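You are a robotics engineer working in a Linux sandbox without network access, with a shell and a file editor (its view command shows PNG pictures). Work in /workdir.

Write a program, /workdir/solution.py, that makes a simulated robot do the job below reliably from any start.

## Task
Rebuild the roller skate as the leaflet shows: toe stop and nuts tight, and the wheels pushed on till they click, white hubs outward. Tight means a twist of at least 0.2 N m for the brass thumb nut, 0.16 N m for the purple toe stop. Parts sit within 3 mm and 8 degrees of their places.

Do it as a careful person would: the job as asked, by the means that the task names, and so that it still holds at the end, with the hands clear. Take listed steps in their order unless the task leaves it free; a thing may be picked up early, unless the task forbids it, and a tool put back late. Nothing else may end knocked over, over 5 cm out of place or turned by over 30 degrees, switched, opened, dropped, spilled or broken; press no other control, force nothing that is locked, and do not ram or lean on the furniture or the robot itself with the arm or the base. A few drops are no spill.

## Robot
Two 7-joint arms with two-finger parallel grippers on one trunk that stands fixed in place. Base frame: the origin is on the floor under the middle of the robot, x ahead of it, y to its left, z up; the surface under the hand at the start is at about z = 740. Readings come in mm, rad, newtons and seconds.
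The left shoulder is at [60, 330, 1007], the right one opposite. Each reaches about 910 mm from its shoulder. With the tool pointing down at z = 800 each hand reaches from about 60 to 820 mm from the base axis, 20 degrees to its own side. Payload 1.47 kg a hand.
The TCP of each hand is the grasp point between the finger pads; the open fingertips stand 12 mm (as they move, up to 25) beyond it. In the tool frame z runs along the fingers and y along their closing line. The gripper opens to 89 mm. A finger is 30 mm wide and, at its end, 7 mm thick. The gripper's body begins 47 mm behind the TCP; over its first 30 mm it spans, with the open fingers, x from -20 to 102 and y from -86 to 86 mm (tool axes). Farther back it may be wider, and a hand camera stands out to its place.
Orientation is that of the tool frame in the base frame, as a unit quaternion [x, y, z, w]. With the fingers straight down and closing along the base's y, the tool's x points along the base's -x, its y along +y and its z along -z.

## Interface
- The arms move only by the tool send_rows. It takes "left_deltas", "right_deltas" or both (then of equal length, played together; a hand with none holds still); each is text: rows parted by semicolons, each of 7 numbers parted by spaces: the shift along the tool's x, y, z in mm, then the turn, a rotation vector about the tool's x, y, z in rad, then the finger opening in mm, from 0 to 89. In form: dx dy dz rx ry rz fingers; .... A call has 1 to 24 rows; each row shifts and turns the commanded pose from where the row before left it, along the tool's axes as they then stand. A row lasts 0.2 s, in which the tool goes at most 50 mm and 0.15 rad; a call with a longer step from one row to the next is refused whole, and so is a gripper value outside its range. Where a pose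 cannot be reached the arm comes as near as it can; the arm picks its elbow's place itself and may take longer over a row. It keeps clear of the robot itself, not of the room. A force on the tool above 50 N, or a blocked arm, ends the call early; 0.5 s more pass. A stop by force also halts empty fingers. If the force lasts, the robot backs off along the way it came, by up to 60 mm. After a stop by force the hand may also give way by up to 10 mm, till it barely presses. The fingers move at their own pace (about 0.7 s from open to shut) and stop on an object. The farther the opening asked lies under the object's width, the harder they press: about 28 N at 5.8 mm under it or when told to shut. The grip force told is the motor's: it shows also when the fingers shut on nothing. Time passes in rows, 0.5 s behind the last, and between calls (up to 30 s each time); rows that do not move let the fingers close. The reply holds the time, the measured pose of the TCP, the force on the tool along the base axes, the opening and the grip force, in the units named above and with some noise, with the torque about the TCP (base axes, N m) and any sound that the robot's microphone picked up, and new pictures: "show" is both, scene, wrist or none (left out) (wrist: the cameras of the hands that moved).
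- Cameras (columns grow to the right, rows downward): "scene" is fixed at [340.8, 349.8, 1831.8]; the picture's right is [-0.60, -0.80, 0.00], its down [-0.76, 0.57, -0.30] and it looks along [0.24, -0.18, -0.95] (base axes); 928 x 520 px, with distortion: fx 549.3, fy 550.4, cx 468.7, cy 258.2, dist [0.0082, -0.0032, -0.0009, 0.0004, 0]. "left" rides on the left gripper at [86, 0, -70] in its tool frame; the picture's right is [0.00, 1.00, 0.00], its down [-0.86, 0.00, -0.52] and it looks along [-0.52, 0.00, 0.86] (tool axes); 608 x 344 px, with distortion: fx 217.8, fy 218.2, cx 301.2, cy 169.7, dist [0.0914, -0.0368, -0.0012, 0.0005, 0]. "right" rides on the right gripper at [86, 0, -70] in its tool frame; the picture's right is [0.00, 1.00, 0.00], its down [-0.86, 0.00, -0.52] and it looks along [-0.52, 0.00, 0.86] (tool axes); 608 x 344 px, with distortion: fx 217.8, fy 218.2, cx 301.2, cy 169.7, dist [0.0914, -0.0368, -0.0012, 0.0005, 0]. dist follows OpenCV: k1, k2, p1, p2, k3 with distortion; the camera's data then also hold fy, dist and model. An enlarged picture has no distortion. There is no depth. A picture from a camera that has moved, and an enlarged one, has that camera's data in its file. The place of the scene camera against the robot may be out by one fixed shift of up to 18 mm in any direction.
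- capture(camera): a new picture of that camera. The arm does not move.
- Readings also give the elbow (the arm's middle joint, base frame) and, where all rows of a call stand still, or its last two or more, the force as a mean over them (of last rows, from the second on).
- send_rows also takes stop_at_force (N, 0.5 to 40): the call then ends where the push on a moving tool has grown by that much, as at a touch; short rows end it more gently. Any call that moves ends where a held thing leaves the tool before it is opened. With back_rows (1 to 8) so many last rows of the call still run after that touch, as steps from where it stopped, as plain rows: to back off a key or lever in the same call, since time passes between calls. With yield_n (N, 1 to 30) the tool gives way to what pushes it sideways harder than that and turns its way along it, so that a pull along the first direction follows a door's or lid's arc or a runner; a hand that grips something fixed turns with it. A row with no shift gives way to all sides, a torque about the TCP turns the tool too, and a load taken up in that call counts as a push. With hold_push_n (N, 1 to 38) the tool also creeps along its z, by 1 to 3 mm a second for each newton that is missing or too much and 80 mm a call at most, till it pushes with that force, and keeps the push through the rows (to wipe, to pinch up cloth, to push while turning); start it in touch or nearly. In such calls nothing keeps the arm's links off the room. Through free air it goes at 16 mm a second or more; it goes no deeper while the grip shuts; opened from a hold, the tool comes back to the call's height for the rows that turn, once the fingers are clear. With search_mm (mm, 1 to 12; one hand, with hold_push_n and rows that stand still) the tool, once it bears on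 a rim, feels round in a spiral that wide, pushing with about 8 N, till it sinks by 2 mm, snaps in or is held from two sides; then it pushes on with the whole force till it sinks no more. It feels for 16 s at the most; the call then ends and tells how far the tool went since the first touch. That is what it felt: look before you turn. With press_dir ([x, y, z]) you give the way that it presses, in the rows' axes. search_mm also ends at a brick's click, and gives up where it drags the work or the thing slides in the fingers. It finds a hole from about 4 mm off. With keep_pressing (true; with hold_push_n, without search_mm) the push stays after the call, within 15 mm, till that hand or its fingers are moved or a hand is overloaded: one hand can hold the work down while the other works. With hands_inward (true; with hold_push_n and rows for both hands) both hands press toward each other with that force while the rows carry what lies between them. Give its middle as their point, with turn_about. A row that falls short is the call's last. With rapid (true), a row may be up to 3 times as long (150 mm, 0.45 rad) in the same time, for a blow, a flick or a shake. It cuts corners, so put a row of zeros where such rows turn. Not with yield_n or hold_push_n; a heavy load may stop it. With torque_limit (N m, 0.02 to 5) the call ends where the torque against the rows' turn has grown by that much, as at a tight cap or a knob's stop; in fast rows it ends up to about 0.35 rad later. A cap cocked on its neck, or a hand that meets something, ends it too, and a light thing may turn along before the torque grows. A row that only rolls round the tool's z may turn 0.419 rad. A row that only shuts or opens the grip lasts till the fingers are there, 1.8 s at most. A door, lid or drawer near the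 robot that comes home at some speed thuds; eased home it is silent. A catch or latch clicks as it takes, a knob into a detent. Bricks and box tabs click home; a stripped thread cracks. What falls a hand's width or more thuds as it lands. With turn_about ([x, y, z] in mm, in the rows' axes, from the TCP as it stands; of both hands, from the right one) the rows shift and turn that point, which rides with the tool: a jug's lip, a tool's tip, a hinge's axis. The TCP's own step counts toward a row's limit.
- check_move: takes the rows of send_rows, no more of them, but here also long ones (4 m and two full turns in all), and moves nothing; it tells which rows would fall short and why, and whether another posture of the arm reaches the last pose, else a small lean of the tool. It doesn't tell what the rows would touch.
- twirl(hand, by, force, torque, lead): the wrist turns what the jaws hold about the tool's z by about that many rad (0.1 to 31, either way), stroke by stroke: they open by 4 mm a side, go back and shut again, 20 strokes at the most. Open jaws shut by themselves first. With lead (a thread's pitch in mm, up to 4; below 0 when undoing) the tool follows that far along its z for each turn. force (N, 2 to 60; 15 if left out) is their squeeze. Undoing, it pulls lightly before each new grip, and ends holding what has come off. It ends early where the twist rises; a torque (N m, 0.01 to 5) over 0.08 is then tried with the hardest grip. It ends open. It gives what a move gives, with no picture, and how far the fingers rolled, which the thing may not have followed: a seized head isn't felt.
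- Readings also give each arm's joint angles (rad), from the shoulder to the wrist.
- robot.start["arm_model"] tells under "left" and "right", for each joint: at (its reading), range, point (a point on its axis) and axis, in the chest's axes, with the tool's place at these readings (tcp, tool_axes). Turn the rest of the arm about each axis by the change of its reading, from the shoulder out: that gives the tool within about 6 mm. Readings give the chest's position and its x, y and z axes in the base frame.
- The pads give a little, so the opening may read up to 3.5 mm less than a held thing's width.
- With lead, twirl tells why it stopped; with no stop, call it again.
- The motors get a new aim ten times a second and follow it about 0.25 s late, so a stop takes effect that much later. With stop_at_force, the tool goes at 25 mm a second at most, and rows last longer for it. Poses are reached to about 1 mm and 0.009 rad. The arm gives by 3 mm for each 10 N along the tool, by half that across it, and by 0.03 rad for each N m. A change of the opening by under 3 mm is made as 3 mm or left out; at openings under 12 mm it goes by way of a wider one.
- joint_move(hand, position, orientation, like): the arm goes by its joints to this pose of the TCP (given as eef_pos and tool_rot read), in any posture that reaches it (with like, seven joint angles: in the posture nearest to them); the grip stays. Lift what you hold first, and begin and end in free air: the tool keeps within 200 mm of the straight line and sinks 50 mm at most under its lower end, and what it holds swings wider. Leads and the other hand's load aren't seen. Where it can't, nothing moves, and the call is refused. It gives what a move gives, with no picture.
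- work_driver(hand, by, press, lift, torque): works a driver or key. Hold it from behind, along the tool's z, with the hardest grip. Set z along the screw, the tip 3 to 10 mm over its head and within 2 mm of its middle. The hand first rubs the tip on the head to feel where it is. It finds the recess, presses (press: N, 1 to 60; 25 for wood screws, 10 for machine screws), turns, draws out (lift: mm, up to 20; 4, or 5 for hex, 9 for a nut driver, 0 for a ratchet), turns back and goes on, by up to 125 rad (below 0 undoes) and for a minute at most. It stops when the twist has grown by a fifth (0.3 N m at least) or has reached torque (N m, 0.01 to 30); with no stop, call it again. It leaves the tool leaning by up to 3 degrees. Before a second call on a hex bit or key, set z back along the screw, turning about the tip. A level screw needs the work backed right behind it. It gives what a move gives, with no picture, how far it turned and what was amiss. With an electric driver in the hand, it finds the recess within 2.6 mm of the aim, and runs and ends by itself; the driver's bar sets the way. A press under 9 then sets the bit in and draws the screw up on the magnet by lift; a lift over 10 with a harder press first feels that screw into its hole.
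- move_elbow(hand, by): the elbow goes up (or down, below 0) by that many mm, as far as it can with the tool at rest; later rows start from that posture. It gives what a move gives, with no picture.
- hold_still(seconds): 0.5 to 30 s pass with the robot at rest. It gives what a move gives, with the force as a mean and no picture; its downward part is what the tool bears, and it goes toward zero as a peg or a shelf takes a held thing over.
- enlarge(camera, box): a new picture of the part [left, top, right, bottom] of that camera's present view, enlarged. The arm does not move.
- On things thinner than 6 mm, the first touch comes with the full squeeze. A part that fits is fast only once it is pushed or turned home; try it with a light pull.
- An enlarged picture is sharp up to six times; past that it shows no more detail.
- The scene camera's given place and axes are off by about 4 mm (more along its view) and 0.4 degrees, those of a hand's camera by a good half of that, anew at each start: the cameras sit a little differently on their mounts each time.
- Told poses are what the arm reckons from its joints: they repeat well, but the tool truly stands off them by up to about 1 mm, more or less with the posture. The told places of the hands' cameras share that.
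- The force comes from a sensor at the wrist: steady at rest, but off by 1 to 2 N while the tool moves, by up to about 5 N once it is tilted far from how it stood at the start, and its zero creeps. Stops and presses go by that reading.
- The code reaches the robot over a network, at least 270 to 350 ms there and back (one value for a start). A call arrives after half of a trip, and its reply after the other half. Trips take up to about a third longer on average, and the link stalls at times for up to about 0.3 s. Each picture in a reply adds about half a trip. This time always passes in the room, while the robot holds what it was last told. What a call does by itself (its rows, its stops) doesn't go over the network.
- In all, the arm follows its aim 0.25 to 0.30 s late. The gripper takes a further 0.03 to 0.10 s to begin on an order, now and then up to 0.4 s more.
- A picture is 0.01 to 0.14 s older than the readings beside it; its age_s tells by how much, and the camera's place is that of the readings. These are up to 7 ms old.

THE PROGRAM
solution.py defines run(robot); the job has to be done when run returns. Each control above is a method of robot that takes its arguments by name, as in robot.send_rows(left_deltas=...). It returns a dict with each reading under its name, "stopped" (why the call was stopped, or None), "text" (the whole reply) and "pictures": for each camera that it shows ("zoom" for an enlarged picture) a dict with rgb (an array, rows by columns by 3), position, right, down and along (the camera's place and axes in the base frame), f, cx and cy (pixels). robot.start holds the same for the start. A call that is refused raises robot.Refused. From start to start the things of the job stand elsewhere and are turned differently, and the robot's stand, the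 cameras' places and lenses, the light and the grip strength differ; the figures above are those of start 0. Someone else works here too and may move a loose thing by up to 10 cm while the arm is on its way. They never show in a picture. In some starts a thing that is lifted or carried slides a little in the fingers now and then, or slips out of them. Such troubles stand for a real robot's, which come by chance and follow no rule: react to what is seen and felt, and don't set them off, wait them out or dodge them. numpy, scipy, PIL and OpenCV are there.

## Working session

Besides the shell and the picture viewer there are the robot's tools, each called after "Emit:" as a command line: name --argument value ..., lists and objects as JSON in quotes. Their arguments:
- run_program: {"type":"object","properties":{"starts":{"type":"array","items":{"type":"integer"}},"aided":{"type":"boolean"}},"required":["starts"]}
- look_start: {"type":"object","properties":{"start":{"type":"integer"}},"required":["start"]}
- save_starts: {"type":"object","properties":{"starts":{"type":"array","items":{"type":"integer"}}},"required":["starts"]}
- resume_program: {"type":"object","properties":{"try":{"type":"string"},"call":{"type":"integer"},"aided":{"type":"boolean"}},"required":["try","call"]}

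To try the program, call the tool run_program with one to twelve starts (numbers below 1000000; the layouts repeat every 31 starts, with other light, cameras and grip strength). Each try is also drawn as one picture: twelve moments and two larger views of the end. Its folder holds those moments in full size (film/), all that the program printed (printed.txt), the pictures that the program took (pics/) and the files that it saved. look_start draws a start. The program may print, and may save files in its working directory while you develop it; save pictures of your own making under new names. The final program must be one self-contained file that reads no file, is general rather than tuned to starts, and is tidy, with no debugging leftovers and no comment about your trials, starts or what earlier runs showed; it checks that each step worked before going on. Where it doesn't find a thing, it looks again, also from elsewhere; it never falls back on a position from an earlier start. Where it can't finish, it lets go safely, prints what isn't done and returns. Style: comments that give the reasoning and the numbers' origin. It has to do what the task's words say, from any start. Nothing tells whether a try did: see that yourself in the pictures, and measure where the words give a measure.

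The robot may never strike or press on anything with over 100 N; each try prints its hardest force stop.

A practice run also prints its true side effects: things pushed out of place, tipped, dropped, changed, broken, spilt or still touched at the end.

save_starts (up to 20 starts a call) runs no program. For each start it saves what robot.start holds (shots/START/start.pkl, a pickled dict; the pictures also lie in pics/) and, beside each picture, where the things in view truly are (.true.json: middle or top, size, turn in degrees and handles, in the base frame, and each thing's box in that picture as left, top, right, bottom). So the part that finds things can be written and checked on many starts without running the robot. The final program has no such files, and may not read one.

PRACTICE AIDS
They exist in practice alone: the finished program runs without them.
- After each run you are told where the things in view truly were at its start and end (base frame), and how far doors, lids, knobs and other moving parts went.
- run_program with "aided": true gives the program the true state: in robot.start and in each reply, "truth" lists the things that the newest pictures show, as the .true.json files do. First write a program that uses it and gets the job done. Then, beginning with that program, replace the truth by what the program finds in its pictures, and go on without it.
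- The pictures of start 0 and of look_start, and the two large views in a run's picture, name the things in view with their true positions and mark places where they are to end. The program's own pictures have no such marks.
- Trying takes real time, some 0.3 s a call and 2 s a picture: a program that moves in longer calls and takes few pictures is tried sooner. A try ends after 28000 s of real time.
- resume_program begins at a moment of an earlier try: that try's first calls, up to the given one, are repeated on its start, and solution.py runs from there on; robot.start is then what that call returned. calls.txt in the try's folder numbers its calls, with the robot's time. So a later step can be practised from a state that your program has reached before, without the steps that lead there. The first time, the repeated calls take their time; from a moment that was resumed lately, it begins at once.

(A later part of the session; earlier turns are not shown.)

View /tmp/a.png

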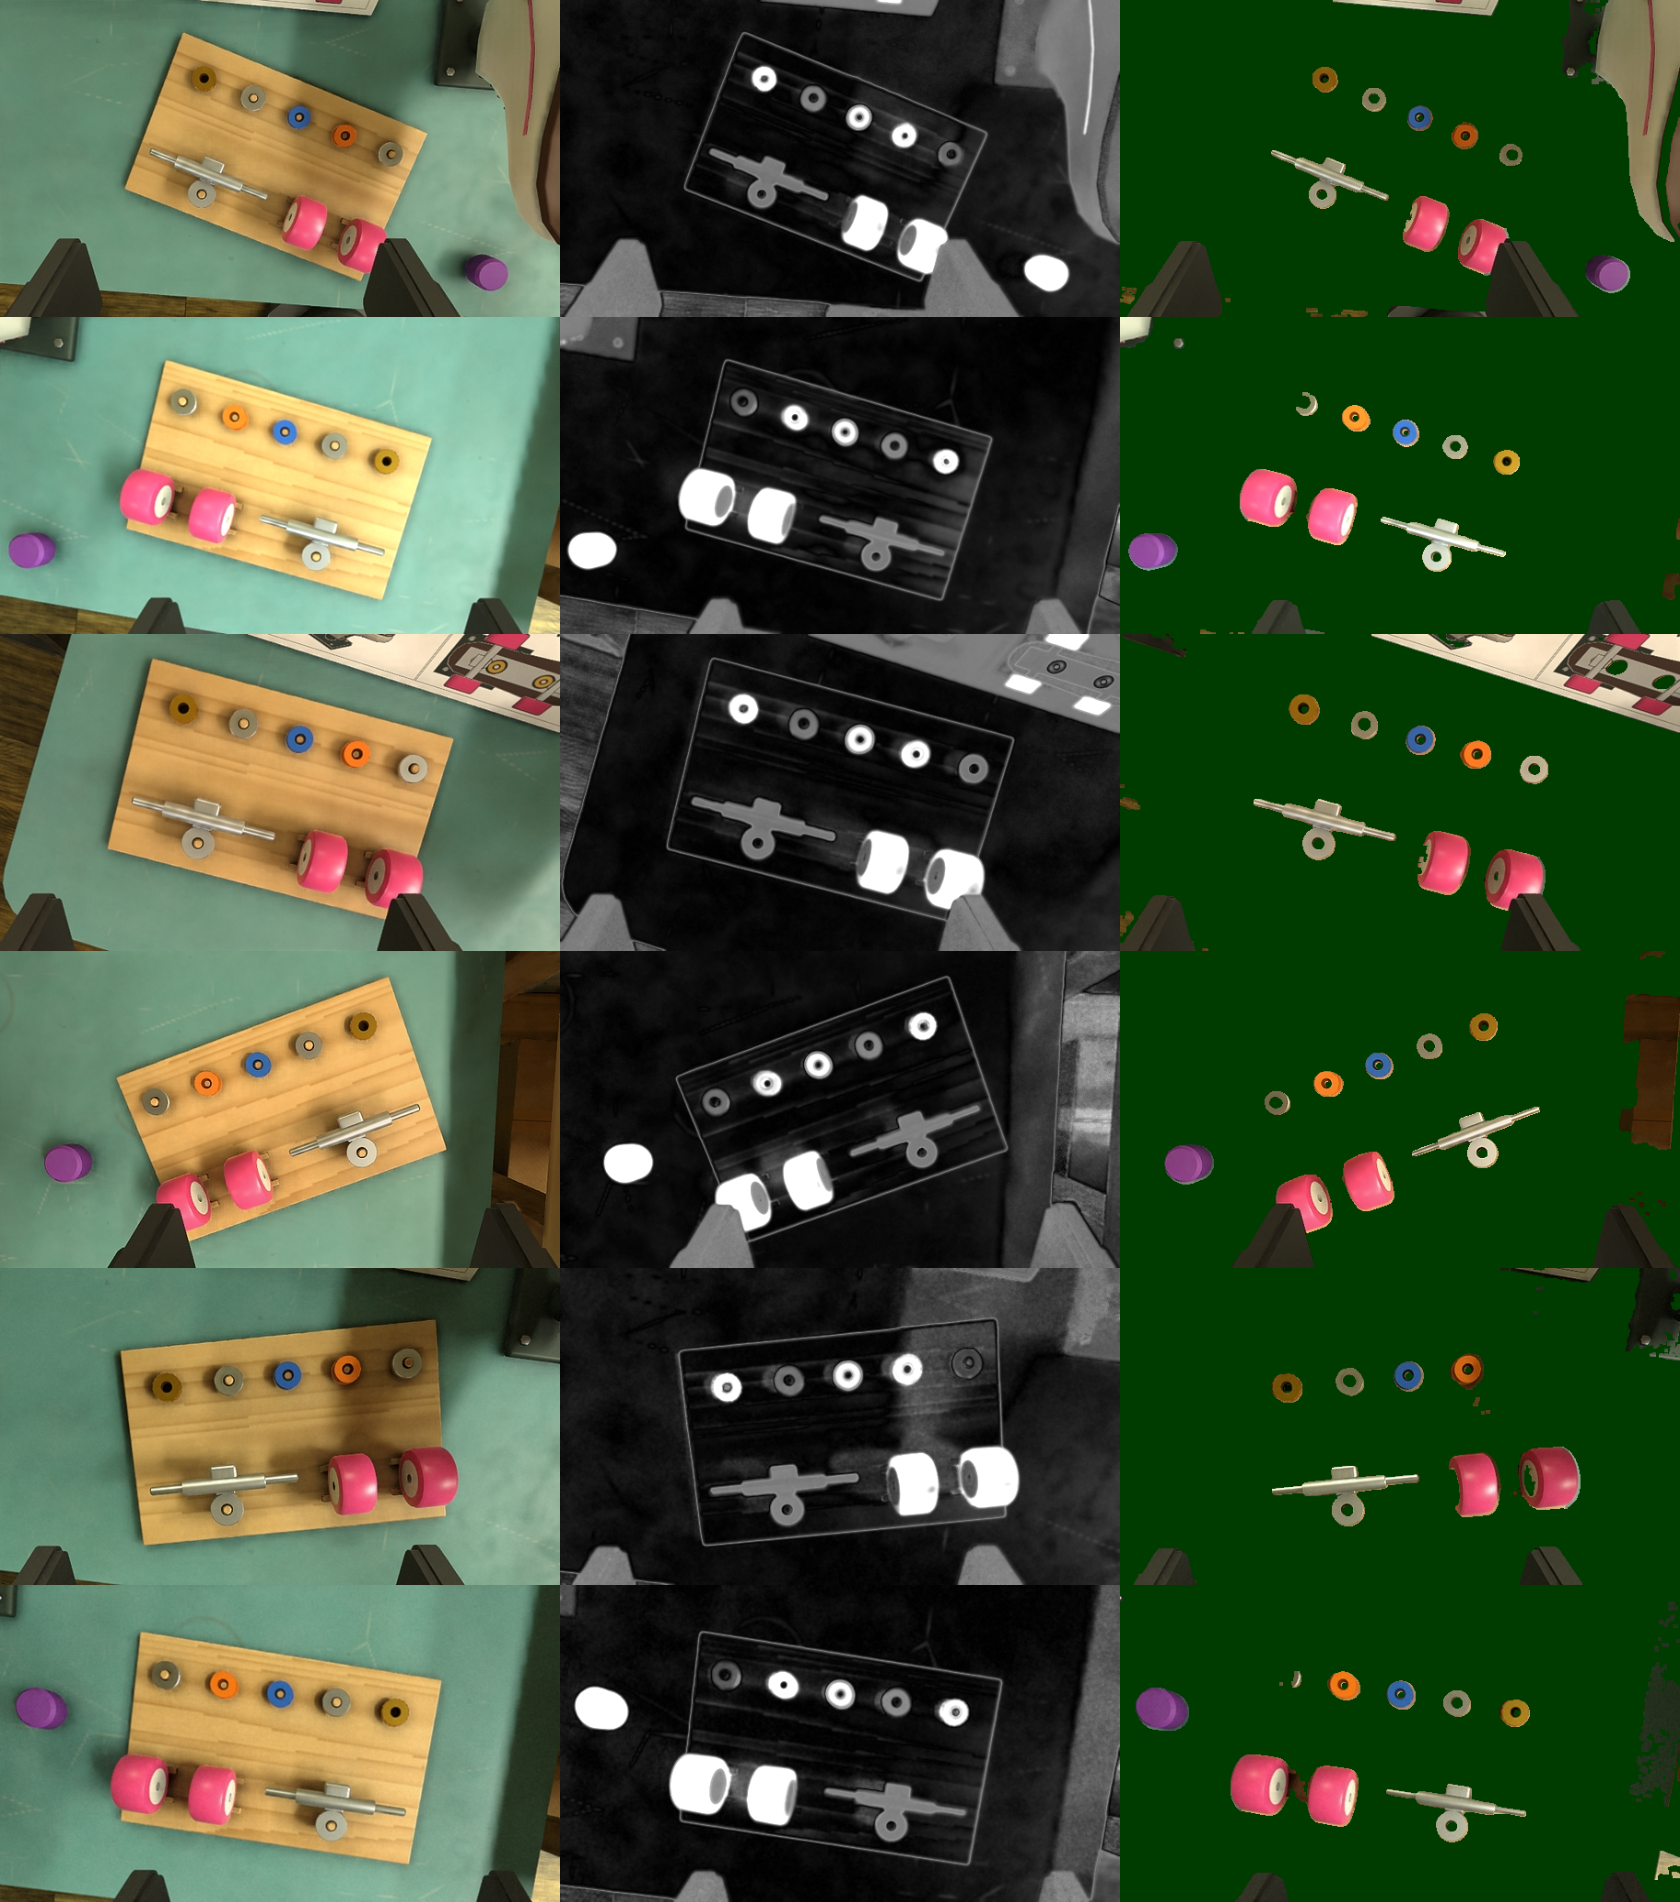

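```bash
cd /workdir/dev; wc -l *.py mk.sh | tail -60; cat mk.sh; cat geo.py
```

```text
   181 arm.py
    36 cal.py
    25 dbg.py
    18 e1.py
    17 e10.py
    12 e11.py
    38 e2.py
    40 e3.py
    77 e4.py
    13 e5.py
    11 e6.py
    15 e7.py
    15 e8.py
    17 e9.py
    88 ex.py
   371 geo.py
    50 harness.py
   589 job.py
   274 job_old.py
    86 lib0.py
    18 main.py
    71 meas.py
   206 models.py
   207 plan.py
    13 sheet.py
    14 stub.py
    20 t1.py
    14 t11.py
    15 t12.py
    14 t13.py
    33 t14.py
    17 t15.py
    14 t16.py
    17 t17.py
    22 t18.py
    18 t19.py
    14 t2.py
     9 t20.py
    19 t21.py
    10 t3.py
    10 t4.py
     8 t5.py
    12 t6.py
    14 t7.py
    10 t8.py
    19 t9.py
    16 tri.py
     5 mk.sh
  2832 total
#!/bin/bash
# mk.sh main [resume-file]
cd /workdir/dev
{ cat geo.py models.py arm.py plan.py job.py $EXTRA dbg.py stub.py harness.py $1.py; echo "RESUME = '$2'"; echo "COUNT = ${3:-99}"; } > ../solution.py
python3 -m py_compile ../solution.py
import collections
import functools
import itertools
import math

import cv2
import numpy as np
from scipy.optimize import linear_sum_assignment
from scipy.spatial.transform import Rotation

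X, Y, Z = np.eye(3)
rad = math.radians
FIXED = 1e-4  # the leeway of a shift or turn that a fit must leave alone


# ---------------------------------------------------------------- geometry
# A pose is a 4 x 4 matrix; lengths are mm, angles rad.

def unit(v):
    v = np.asarray(v, float)
    return v / np.maximum(np.linalg.norm(v, axis=-1, keepdims=True), 1e-9)


def spin(rotvec):
    return cv2.Rodrigues(np.asarray(rotvec, float))[0]


def rotvec_of(R):
    return Rotation.from_matrix(R).as_rotvec()


def pose(p=(0, 0, 0), R=None):
    T = np.eye(4)
    T[:3, 3] = p
    if R is not None:
        T[:3, :3] = R
    return T


def inverse(T):
    return pose(-T[:3, :3].T @ T[:3, 3], T[:3, :3].T)


def apply(T, points):
    return np.asarray(points, float) @ T[:3, :3].T + T[:3, 3]


def shifted(T, by):
    return pose(T[:3, 3] + by, T[:3, :3])


def turned(T, rotvec, about):
    """The pose T after a turn about an axis through the point `about`."""
    R = spin(rotvec)
    return pose(about + R @ (T[:3, 3] - about), R @ T[:3, :3])


def frame(axis):
    """Some rotation whose z is `axis`."""
    z = unit(axis)
    y = unit(np.cross(z, X if abs(z[0]) < 0.9 else -Z))
    return np.c_[np.cross(y, z), y, z]


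def bearing(v):
    return math.atan2(v[1], v[0])


def wrap(angle):
    return (angle + math.pi) % (2 * math.pi) - math.pi


class Solid:
    """A box, or a cylinder along its own z, by its pose and half sizes.

    A cylinder with a `taper` narrows downward by so many mm a mm; that counts in pictures, not for distances.
    """

    def __init__(self, T, half, is_round, drawn=True, taper=0.0):
        self.T, self.half, self.is_round, self.drawn, self.taper = T, np.array(half, float), is_round, drawn, taper

    def moved(self, T):
        return Solid(T @ self.T, self.half, self.is_round, self.drawn, self.taper)

    def radius(self, z):
        return self.half[0] - self.taper * (self.half[2] - z)

    def local(self, points):
        return (points - self.T[:3, 3]) @ self.T[:3, :3]

    def distance(self, points):
        q = np.abs(self.local(points))
        if self.is_round:
            q = np.stack([np.hypot(q[..., 0], q[..., 1]), q[..., 2]], -1) - self.half[1:]
        else:
            q = q - self.half
        return np.linalg.norm(np.maximum(q, 0), axis=-1) + np.minimum(q.max(-1), 0)

    def hides(self, eye, points):
        """Which points it hides; it is shrunk a little so as not to hide its own outline."""
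        o, d, half = self.local(eye), self.local(points) - self.local(eye), self.half - 0.15
        d[np.abs(d) < 1e-9] = 1e-9
        a, b = (-half - o) / d, (half - o) / d
        enter, leave = np.minimum(a, b).max(1), np.maximum(a, b).min(1)
        if self.is_round:
            dd = d[:, 0] ** 2 + d[:, 1] ** 2
            mid = -(d[:, :2] @ o[:2]) / dd
            chord = np.sqrt(np.maximum(mid ** 2 - (o[:2] @ o[:2] - half[0] ** 2) / dd, 0))
            enter, leave = np.maximum(enter, mid - chord), np.minimum(leave, mid + chord)
        hit = (enter < leave) & (enter < 1) & (leave > 0)
        if self.taper:
            x, y, z = (o + np.linspace(enter, np.minimum(leave, 1), 9)[..., None] * d).T
            hit &= (np.hypot(x, y) < self.radius(z) - 0.15).any(1)
        return hit

    def edges(self, eye, step):
        """Its rims and outline as seen from `eye`: a list of (points, tangents)."""
        c, R, h = self.T[:3, 3], self.T[:3, :3], self.half
        if self.is_round:
            ends = [(c + z * R[:, 2], self.radius(z)) for z in (-h[2], h[2])]
            found = [circle(end, R, radius, step) for end, radius in ends]
            e = self.local(eye)
            cosine = self.radius(e[2]) / max(math.hypot(e[0], e[1]), 1e-9)
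            if abs(cosine) < 0.95:
                for a in (bearing(e) - math.acos(cosine), bearing(e) + math.acos(cosine)):
                    out = R[:, 0] * math.cos(a) + R[:, 1] * math.sin(a)
                    found.append(line(*(end + radius * out for end, radius in ends), step))
            return found
        arms = (R * h).T
        return [line(mid - arms[i], mid + arms[i], step) for i in range(3)
                for mid in (c + s * arms[i - 1] + t * arms[i - 2] for s in (-1, 1) for t in (-1, 1))]


def rod(radius, start, end, drawn=True):
    start, end = np.array(start, float), np.array(end, float)
    return Solid(pose((start + end) / 2, frame(end - start)),
                 [radius, radius, np.linalg.norm(end - start) / 2], True, drawn)


def post(radius, z0, z1, x=0.0, y=0.0, drawn=True):
    return rod(radius, (x, y, z0), (x, y, z1), drawn)


def box(xs, ys, zs, drawn=True):
    spans = np.array([xs, ys, zs], float)
    return Solid(pose(spans.mean(1)), np.abs(spans[:, 1] - spans[:, 0]) / 2, False, drawn)


def circle(centre, R, radius, step):
    a = np.linspace(0, 2 * math.pi, max(12, int(2 * math.pi * radius / step)), endpoint=False)[:, None]
    return (centre + radius * (np.cos(a) * R[:, 0] + np.sin(a) * R[:, 1]),
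            np.cos(a) * R[:, 1] - np.sin(a) * R[:, 0])


def line(a, b, step):
    n = max(1, int(np.linalg.norm(b - a) / step))
    return a + (np.arange(n)[:, None] + 0.5) / n * (b - a), np.tile(unit(b - a), (n, 1))


def skin(solids, step):
    """Points spread over the surfaces of solids, their edges included."""
    points = []
    for s in solids:
        axes = [np.linspace(-h, h, max(2, math.ceil(2 * h / step) + 1)) for h in s.half]
        grid = np.stack(np.meshgrid(*axes), -1).reshape(-1, 3)
        grid = grid[(np.abs(grid) > s.half - 1e-6).any(1)]
        if s.is_round:  # squeeze the square section into a round one
            grid[:, :2] = unit(grid[:, :2]) * np.abs(grid[:, :2]).max(1, keepdims=True)
        points.append(apply(s.T, grid))
    return np.concatenate(points)


def covered(eye, points, screens):
    """Whether the solids hide most of these points."""
    return np.any([s.hides(eye, points) for s in screens], 0).mean() > 0.5


class Shape:
    """A thing's solids, and level circles (x, y, z, radius) on them: holes, hubs, chamfers."""

    def __init__(self, solids, circles=()):
        self.solids, self.circles = list(solids), list(circles)

    def placed(self, T):
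        return [s.moved(T) for s in self.solids]

    def edges(self, T, eye, step, screens=()):
        """Points and tangents of the edges that `eye` sees with the thing at T, past the solids `screens`."""
        solids = self.placed(T)
        found = [e for s in solids if s.drawn for e in s.edges(eye, step)]
        found += [circle(apply(T, c[:3]), T[:3, :3], c[3], step) for c in self.circles]
        points, tangents = (np.concatenate(part) for part in zip(*found))
        seen = np.ones(len(points), bool)
        for s in solids + list(screens):
            seen &= ~s.hides(eye, points)
        return points[seen], tangents[seen]


# ---------------------------------------------------------------- pictures

def camera_of(picture):
    """The told pose of a picture's camera: x to the right, y down, z along the view."""
    return pose(picture['position'], spin(rotvec_of(np.c_[picture['right'], picture['down'], picture['along']])))


class View:
    """A picture with its camera; `screens` are solids known to stand in it (the fingers)."""

    def __init__(self, picture, camera=None, screens=()):
        camera = camera_of(picture) if camera is None else camera
        self.rgb, self.eye, self.axes = np.asarray(picture['rgb']), camera[:3, 3], camera[:3, :3].T
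        self.f = np.array([picture['f'], picture.get('fy', picture['f'])])
        self.centre = np.array([picture['cx'], picture['cy']])
        self.dist = np.array(picture.get('dist', np.zeros(5)), float)
        self.size = np.array(self.rgb.shape[1::-1])
        self.screens = list(screens)

    def project(self, points):
        v = (np.asarray(points, float) - self.eye) @ self.axes.T
        depth = np.maximum(v[..., 2], 1.0)
        x, y = v[..., 0] / depth, v[..., 1] / depth
        k1, k2, p1, p2, _ = self.dist
        r2 = np.minimum(x * x + y * y, 3.0)  # the lens model folds back beyond the picture's corners
        k = 1 + k1 * r2 + k2 * r2 * r2
        u = np.stack([x * k + 2 * p1 * x * y + p2 * (r2 + 2 * x * x),
                      y * k + 2 * p2 * x * y + p1 * (r2 + 2 * y * y)], -1)
        return u * self.f + self.centre

    def inside(self, uv, margin=1):
        return ((uv >= margin) & (uv <= self.size - 1 - margin)).all(-1)

    def ray(self, uv):
        aim = (np.asarray(uv, float) - self.centre) / self.f
        v = aim.copy()
        for _ in range(12):  # undo the distortion by iteration
            d = np.concatenate([v, np.ones(v.shape[:-1] + (1,))], -1) @ self.axes
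            v = v + aim - (self.project(self.eye + 100 * d) - self.centre) / self.f
        return unit(d)

    def on_level(self, uv, z):
        d = self.ray(uv)
        return self.eye + d * (z - self.eye[2]) / np.minimum(d[..., 2:], -1e-3)

    def pixel_size(self, point):
        return max((point - self.eye) @ self.axes[2], 20.0) / self.f[0]

    def slopes(self):
        """Each colour's slope along columns and rows, in units of the picture's own grain."""
        image = cv2.GaussianBlur(np.log(self.rgb.astype(np.float32) + 30), (0, 0), 0.9)
        gx, gy = cv2.Sobel(image, -1, 1, 0), cv2.Sobel(image, -1, 0, 1)
        grain = np.float32(np.clip(np.percentile(np.sqrt((gx ** 2 + gy ** 2).sum(2)), 35), 0.03, 0.09))
        return gx / grain, gy / grain

    def directions(self):
        """The direction of the edge at each pixel, as a vector at twice its angle: an edge has no front or back."""
        gx, gy = self.slopes
        xx, yy, xy = (gx * gx).sum(2), (gy * gy).sum(2), (gx * gy).sum(2)
        return cv2.GaussianBlur(np.dstack([xx - yy, 2 * xy]) / (xx + yy + 4)[..., None], (0, 0), 1.2)

    def outline(self, shape, T, screens=(), spacing=3.0):
        """The shape's visible edges: their points in space and in the picture, and their normals there."""
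        step = spacing * self.pixel_size(T[:3, 3])
        points, tangents = shape.edges(T, self.eye, step, self.screens + list(screens))
        uv = self.project(points)
        along = unit(self.project(points + 0.05 * tangents) - uv)
        return points, uv, np.c_[-along[:, 1], along[:, 0]]

    def edge_peaks(self, uv, normals, reach):
        """Where edges cross each normal within `reach` pixels, and how clear they are (0 to 1)."""
        offsets = np.arange(-reach - 1, reach + 1.1, 0.5)
        at = (uv[:, None] + offsets[:, None] * normals[:, None]).astype(np.float32)
        gx, gy = (cv2.remap(g, at[..., 0], at[..., 1], cv2.INTER_LINEAR) for g in self.slopes)
        nx, ny = normals[:, 0, None, None], normals[:, 1, None, None]
        across = np.linalg.norm(gx * nx + gy * ny, axis=2)
        lengthwise = np.linalg.norm(gx * ny - gy * nx, axis=2)
        before, here, after = across[:, :-4], across[:, 2:-2], across[:, 4:]
        peak = (here >= across[:, 1:-3]) & (here > across[:, 3:-1])
        between = np.clip((after - before) / np.maximum(2 * (2 * here - before - after), 1e-6), -0.5, 0.5)
        excess = np.maximum(here - 1.5 * lengthwise[:, 2:-2] - 0.7, 0)
        return offsets[2:-2] + between, peak * excess / (excess + 1.5)


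def edge_misfits(view, shape, T, screens, reach):
    """For each edge point of the shape, the likeliest edge of the picture within `reach` pixels."""
    points, uv, normals = view.outline(shape, T, screens)
    keep = view.inside(uv, 3)
    points, uv, normals = points[keep], uv[keep], normals[keep]
    if not len(points):
        return points, normals, np.zeros(0), np.zeros(0)
    offsets, clear = view.edge_peaks(uv, normals, math.ceil(reach))
    weights = clear * np.exp(-2 * (offsets / reach) ** 2)
    best = np.arange(len(uv)), weights.argmax(1)
    return points, normals, offsets[best], weights[best]


def fit(shape, guess, views, leeway, screens=(), pull=8.0, axes=None):
    """Pulls the shape's edges onto those of the pictures and returns its pose.

    leeway: how far the guess may be off, as three shifts and three turns along `axes` (else the base's).
    pull: from how many pixels away an edge draws at first.
    """
    basis = np.kron(np.eye(2), np.eye(3) if axes is None else axes)
    stiffness = basis @ np.diag(1 / np.square(leeway)) @ basis.T
    T = guess
    for reach in np.r_[np.geomspace(pull, 2.5, 6), 2.5, 2.5]:
        lhs = stiffness.copy()
        rhs = -stiffness @ np.r_[T[:3, 3] - guess[:3, 3], rotvec_of(T[:3, :3] @ guess[:3, :3].T)]
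        for view in views:
            points, normals, offsets, weights = edge_misfits(view, shape, T, screens, reach)
            uv = view.project(points)
            push = np.stack([((view.project(points + 0.01 * a) - uv) * normals).sum(1) / 0.01 for a in (X, Y, Z)], 1)
            J = np.c_[push, np.cross(points - T[:3, 3], push)]
            weights = weights / 8  # neighbouring points share their errors
            lhs += J.T @ (J * weights[:, None])
            rhs += J.T @ (weights * offsets)
        step = np.linalg.solve(lhs, rhs)
        T = shifted(turned(T, step[3:], T[:3, 3]), step[:3])
    return T


def best_fit(shape, guesses, views, leeway, screens=(), **options):
    """The best of the fits from several guesses, as (support, pose). Support is 0 for no edge in place, 1 for all."""
    best, most = (0.0, None), -np.inf
    for guess in guesses:
        T = fit(shape, guess, views, leeway, screens, **options)
        weights = np.concatenate([edge_misfits(view, shape, T, screens, 2.5)[3] for view in views])
        evidence = (weights - 0.25).sum()  # the sum, so that a pose gains nothing by showing fewer edges
        if evidence > most:
            best, most = (float(weights.sum() / max(len(weights), 40)), T), evidence
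    return best


def search(shape, guess, view, reach, screens=(), across=Z, count=1):
    """Slides the shape's outline over the picture, up to `reach` mm; returns the best (score, pose) pairs.

    The poses are shifted in the plane whose normal is `across`. Edges score by their direction alone,
    so that clutter averages out and faint steel edges count like strong ones.
    """
    _, uv, normals = view.outline(shape, guess, screens, 2.0)
    if len(uv) < 12:
        return []
    span = int(min(reach / view.pixel_size(guess[:3, 3]), 400)) + 1
    low = np.floor(uv.min(0)).astype(int)
    size = np.ceil(uv.max(0)).astype(int) - low + 1
    if size.max() > 1500:
        return []
    template = np.zeros((size[1], size[0], 2), np.float32)
    cells = np.rint(uv - low).astype(int)
    np.add.at(template, (cells[:, 1], cells[:, 0]),
              np.c_[normals[:, 0] ** 2 - normals[:, 1] ** 2, 2 * normals[:, 0] * normals[:, 1]] / len(uv))
    move = np.float32([[1, 0, span - low[0]], [0, 1, span - low[1]]])
    scores = cv2.matchTemplate(cv2.warpAffine(view.directions, move, tuple(int(n) for n in size + 2 * span)),
                               template, cv2.TM_CCORR)
    found, middle = [], view.project(guess[:3, 3])
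    for _ in range(count):
        _, score, _, at = cv2.minMaxLoc(scores)
        d = view.ray(middle + at - span)
        found.append((score, pose(view.eye + d * ((guess[:3, 3] - view.eye) @ across) / (d @ across), guess[:3, :3])))
        cv2.circle(scores, at, max(3, int(3 / view.pixel_size(guess[:3, 3]))), -1.0, -1)
    return found


def recognise(shape, guesses, views, reach, leeway, count=1, wanted=lambda T: True, across=Z, **options):
    """The best fit among the `wanted` poses that searches in the first view turn up, as (support, pose)."""
    found = [f for G in guesses for f in search(shape, G, views[0], reach, across=across, count=count)]
    likeliest = itertools.islice((T for _, T in sorted(found, key=lambda f: -f[0]) if wanted(T)), 12)
    # A thing's outline changes with its place in the picture, so search once more from close by.
    guesses = [G for T in likeliest for _, G in search(shape, T, views[0], 6, across=across)]
    return best_fit(shape, guesses, views, leeway, **options)
```

```bash
cd /workdir/dev; cat models.py
```

```text
# ---------------------------------------------------------------- the kit
# Sizes are those of the kit's parts, measured with the hand cameras.

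TABLE_Z = 740.0     # the task's height of the top; every grip and fit measures its own heights
PLATE_HEIGHT = 160.0
BOARD_THICKNESS = 10.0

# Skate frame: the middle of the plate's top between the kingpins, x toward the heel, z up.
KINGPIN_X = {'front': -42.0, 'rear': 42.0}
SEAT_TOP, KINGPIN_TOP = 8.0, 58.0
STUD_X, BOSS_TOP, STUD_TOP = -111.0, 14.0, 26.0


def skate_shape():
    solids = [box((-121, 103), (-19.6, 19.6), (-3, 0)),
              post(10.7, 0, BOSS_TOP - 0.4, STUD_X), post(4, BOSS_TOP, STUD_TOP - 1.3, STUD_X),
              post(3, BOSS_TOP, STUD_TOP, STUD_X, drawn=False),
              # sole, boot and stand matter only as things to keep clear of
              box((-130, 122), (-46, 46), (-75, -4), False), box((-30, 122), (-46, 46), (-160, -75), False)]
    circles = [(STUD_X, 0, STUD_TOP, 3.0)]
    for x in KINGPIN_X.values():
        cup = x + math.copysign(36, x)
        solids += [post(12.2, 0, SEAT_TOP - 0.5, x), post(4.55, SEAT_TOP, 46, x),
                   post(4.87, 46, KINGPIN_TOP - 1.3, x), post(4, 46, KINGPIN_TOP, x, drawn=False),
                   post(8, 0, 13.8, cup)]
        circles += [(x, 0, KINGPIN_TOP, 4.0), (cup, 0, 13.8, 5.7)]
    return Shape(solids, circles)


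SKATE = skate_shape()


class Kind:
    """One sort of part. `width` is what the fingers span; `face` is a radius on which its colour shows.

    `ups` are the directions in its own frame that can point up as it lies about, the handiest first.
    """

    def __init__(self, name, shape, width, height, colour, face, ups=(Z, X)):
        self.name, self.shape, self.width, self.height = name, shape, width, height
        self.colour, self.face, self.ups = colour, face, unit(ups)
        self.skin = skin(shape.solids, 6)
        self.middle = self.skin.mean(0)

    def lying(self, up, at, yaw=0.0):
        """Its pose at rest on a level top at the point `at`."""
        return pose(at - (self.skin @ up).min() * Z, spin(yaw * Z) @ frame(up).T)

    def lies(self, at):
        """All its poses at rest there, close enough together that one of them fits."""
        yaws = np.radians(np.arange(0, 360, 6))
        return [self.lying(up, at, yaw) for up in self.ups for yaw in (yaws if self is TRUCK or abs(up[2]) < 1 else [0])]


def ring(name, radius, chamfer, height, colour):
    end, flat = height / 2, radius - chamfer
    shape = Shape([post(radius, chamfer - end, end - chamfer), post(flat, -end, end, drawn=False)],
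                  [(0, 0, z, r) for z in (-end, end) for r in ((5.3, flat) if chamfer else (5.3,))])
    return Kind(name, shape, 2 * radius, height, colour, 9.0)


# Round parts have their origin in the middle and z along the hole: up on the skate, or outward for a wheel.
WASHER = ring('steel washer', 13.4, 0.7, 5.0, 'steel')
ORANGE = ring('orange cushion', 11.95, 0, 12.0, 'warm')
BLUE = ring('blue cushion', 12.05, 0, 11.0, 'blue')
NUT = ring('brass thumb nut', 13.3, 0.95, 11.0, 'warm')
TOE_STOP = Kind('toe stop', Shape([post(19, -4, 12.6), post(15.8, 0, 15.5, drawn=False),  # rubber, chamfer, cone
                                   Solid(pose((0, 0, -9.75)), (19, 19, 5.75), True, taper=0.7)],
                                  [(0, 0, 15.5, 15.8), (0, 0, -15.5, 5.0)]),
                38.0, 31.0, 'purple', 12.0, (Z, X, -Z))
WHEEL = Kind('wheel', Shape([post(26.55, -12, 12), post(24.55, -15, 15, drawn=False)],  # tread, sides
                            [(0, 0, z, r) for z in (-15, 15) for r in (24.55, 16.6)] + [(0, 0, -15, 5.3)]),
             54.0, 30.0, 'pink', 21.0, (X, Z, -Z))

# Truck frame: the middle of its ring, x toward the pivot, y along the axle.
AXLE_X, AXLE_Z, TUBE_END, AXLE_END = 24.0, 12.0, 35.5, 63.3
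WHEEL_SEAT = 36.0
TRUCK = Kind('truck', Shape([post(14.58, -3, 3),
                             rod(6.9, (AXLE_X, -TUBE_END, AXLE_Z), (AXLE_X, TUBE_END, AXLE_Z)),
                             rod(3.8, (AXLE_X, -AXLE_END, AXLE_Z), (AXLE_X, AXLE_END, AXLE_Z)),
                             box((22, 41), (-11, 11), (-2, 14), False), box((13, 24), (-8, 8), (-3, 4), False),
                             post(4, -27, 0, 36, drawn=False)], [(0, 0, s, 5.45) for s in (-3, 3)]),
             14.0, 6.0, 'steel', 10.0,
             # upright on its stand; off that it rests on pivot, ring and one axle end, on its block, or upside down
             (Z, (0.39, 0.43, 0.81), (0.39, -0.43, 0.81), -X, (0.38, 0, -0.92)))


def board_layout(side):
    """The parts on a board and the board itself, from its top under the blue cushion, x away from the wheels.

    side: +1 where the nut lies toward +y, -1 for the mirror image. Washers and the truck stand on raised pegs.
    """
    parts = [(kind, pose((0, side * y, z))) for kind, y, z in
             ((WASHER, -110, 10.5), (ORANGE, -55, 6), (BLUE, 0, 5.5), (WASHER, 55, 10.5), (NUT, 113, 5.5))]
    parts.append((TRUCK, pose((-117, side * 68, 27.2))))
    parts += [(WHEEL, pose((-105, side * y, 30), frame(side * Y))) for y in (-113, -45)]
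    solids = [box((-148, 38.5), (side * -143, side * 153), (-BOARD_THICKNESS, 0))]
    pegs = ((7, 8, 0, -110), (4, 17, 0, -110), (4, 12, 0, -55), (4, 12, 0, 0), (7, 8, 0, 55), (4, 17, 0, 55),
            (11, 24, -117, 68), (4, 35, -117, 68))
    solids += [post(radius, 0, top, x, side * y, drawn=False) for radius, top, x, y in pegs]
    solids += [box((x - 2.5, x + 2.5), (side * y - 21, side * y + 21), (0, 6), False)  # the wheels' rails
               for x in (-120, -90) for y in (-113, -45)]
    return parts, Shape(solids)


# ---------------------------------------------------------------- the hand
# Tool frame. The figures are the task's, with the outline filled in from pictures of the hand.

OPEN = 89.0


def fingertip(gap):
    """How far the fingertips stand beyond the TCP: they swing on 55 mm links, from 12 mm (open) to 25."""
    return math.sqrt(55 ** 2 - (gap / 2 - 9) ** 2) - 30


def finger_solids(gap, pad=0.0):
    g, tip = gap / 2, fingertip(gap)
    return [box((-half - pad, half + pad), (s * (g + y0 - pad), s * (g + y1 + pad)), (tip + z0, tip + z1 + pad))
            for s in (-1, 1) for half, y0, y1, z0, z1 in
            ((15, 0, 7.5, -38, 0), (15, 5, 14, -42, -12), (12, 2, 25, -57, -36), (10, 10, 52, -100, -52))]


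HAND_BODY = [box((-20, 20), (-45, 45), (-77, -47)), box((-32, 32), (-50, 50), (-135, -77)),
             post(44, -290, -135), box((-62, -30), (-18, 18), (-118, -72)),
             box((72, 103), (-15, 15), (-98, -64)), rod(7, (30, 0, -120), (86, 0, -80))]


def pads_shape(gap):
    """The fingertips as the hand's own camera sees them: a rubber pad on a plate."""
    g, tip = gap / 2, fingertip(gap)
    return Shape([box((-15, 15), (s * (g + y0), s * (g + y1)), (tip - 70, tip + z1))
                  for s in (-1, 1) for y0, y1, z1 in ((0, 2, -1.0), (2.2, 7.6, -0.15))])


# ---------------------------------------------------------------- finding things

# Hue from and to (degrees), saturation from and to, brightness from and to.
COLOURS = {'pink': (325, 363, 0.45, 1, 0.15, 1), 'purple': (268, 322, 0.3, 1, 0.1, 1),
           'blue': (195, 250, 0.3, 1, 0.1, 1), 'orange': (12, 30, 0.7, 1, 0.25, 1),
           'wood': (26, 46, 0.4, 0.85, 0.2, 1), 'steel': (0, 360, 0, 0.55, 0.1, 1),
           'warm': (5, 70, 0.25, 1, 0.1, 1)}  # orange and brass as they look in any light; their sizes differ


def has_colour(rgb, name):
    hsv = cv2.cvtColor(np.atleast_2d(rgb).reshape(1, -1, 3).astype(np.float32) / 255, cv2.COLOR_RGB2HSV)
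    h, s, v = hsv[0].T
    h0, h1, s0, s1, v0, v1 = COLOURS[name]
    return (((h - h0) % 360 <= h1 - h0) & (s >= s0) & (s <= s1) & (v >= v0) & (v <= v1)).reshape(np.shape(rgb)[:-1])


def colours_at(view, points):
    """The picture's colours where these points are; black outside it."""
    uv = view.project(points).astype(np.float32)
    flat = uv.reshape(-1, uv.shape[-2], 2) if uv.ndim > 2 else uv[None]
    return cv2.remap(view.rgb, flat[..., 0], flat[..., 1], cv2.INTER_LINEAR).reshape(uv.shape[:-1] + (3,))


def blobs(view, colour, z, least, most):
    """Patches of a colour whose area at the height z lies between the two (mm²): their middles at that height."""
    mask = cv2.morphologyEx(has_colour(view.rgb, colour).astype(np.uint8), cv2.MORPH_CLOSE, np.ones((3, 3)))
    _, _, stats, middles = cv2.connectedComponentsWithStats(mask)
    found = [(stat[cv2.CC_STAT_AREA], view.on_level(uv, z)) for stat, uv in zip(stats[1:], middles[1:]) if stat[4] > 4]
    found = [(area * view.pixel_size(p) ** 2, p) for area, p in found if np.hypot(*p[:2]) < 1150]
    return [p for area, p in sorted(found, key=lambda f: -f[0]) if least < area < most]


def spot_boards(view):
    """Boards in a picture as (score, pose, side): from each blue patch, the turn that puts the rest in place."""
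    z = TABLE_Z + BOARD_THICKNESS
    yaws = np.radians(np.arange(0, 360, 2))
    turns = Rotation.from_rotvec(yaws[:, None] * Z).as_matrix()
    patch = np.array([(x, y, 0) for x in (-8, 0, 8) for y in (-8, 0, 8)])
    signs = [('pink', 0.25, patch + (-105, -113, 35)), ('pink', 0.25, patch + (-105, -45, 35)),
             ('orange', 0.25, patch + (0, -55, 12)),
             ('wood', 0.25, np.array([(x, y, 0) for x in (-45, 28) for y in (-125, -60, 20, 85, 140)]))]
    found = []
    for blue in blobs(view, 'blue', z + BLUE.height, 150, 900)[:8]:
        origin = np.r_[blue[:2], z]
        for side in (-1, 1):
            score = sum(weight * has_colour(colours_at(view, origin + (points * (1, side, 1)) @ turns.transpose(0, 2, 1)),
                                            colour).mean(1) for colour, weight, points in signs)
            score = sum(np.roll(score, k) for k in range(-2, 3)) / 5
            found.append((float(score.max()), pose(origin, turns[score.argmax()]), side))
    return sorted((f for f in found if f[0] > 0.55), key=lambda f: -f[0])


def in_sight(view, kind, T, screens):
    """Whether the picture has the part's colour at T, in a place that the solids `screens` leave open."""
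    points = circle(T[:3, 3], frame(T[:3, 3] - view.eye), kind.face, 4)[0]
    shown = has_colour(colours_at(view, points), kind.colour)
    return shown.mean() > 0.3 and not covered(view.eye, points, screens)


def white_side_out(view, T):
    """A wheel's pose with z toward its white hub, if the camera sees enough of one side to tell."""
    side = math.copysign(1, (view.eye - T[:3, 3]) @ T[:3, 2])
    face = T[:3, 3] + side * WHEEL.height / 2 * T[:3, 2]
    if side * unit(view.eye - face) @ T[:3, 2] < 0.2:
        return T
    hub, tyre = (np.median(colours_at(view, circle(face, T[:3, :3], r, 1)[0]), 0) for r in (12, WHEEL.face))
    print('  hub', side, round(side * unit(view.eye - face) @ T[:3, 2], 2), hub, tyre)  #D
    is_white = hub[1] > 0.5 * tyre[0]  # a white hub is about as green as the pink beside it is red, a black one a fifth
    return T if is_white == (side > 0) else T @ pose(R=spin(math.pi * X))
```

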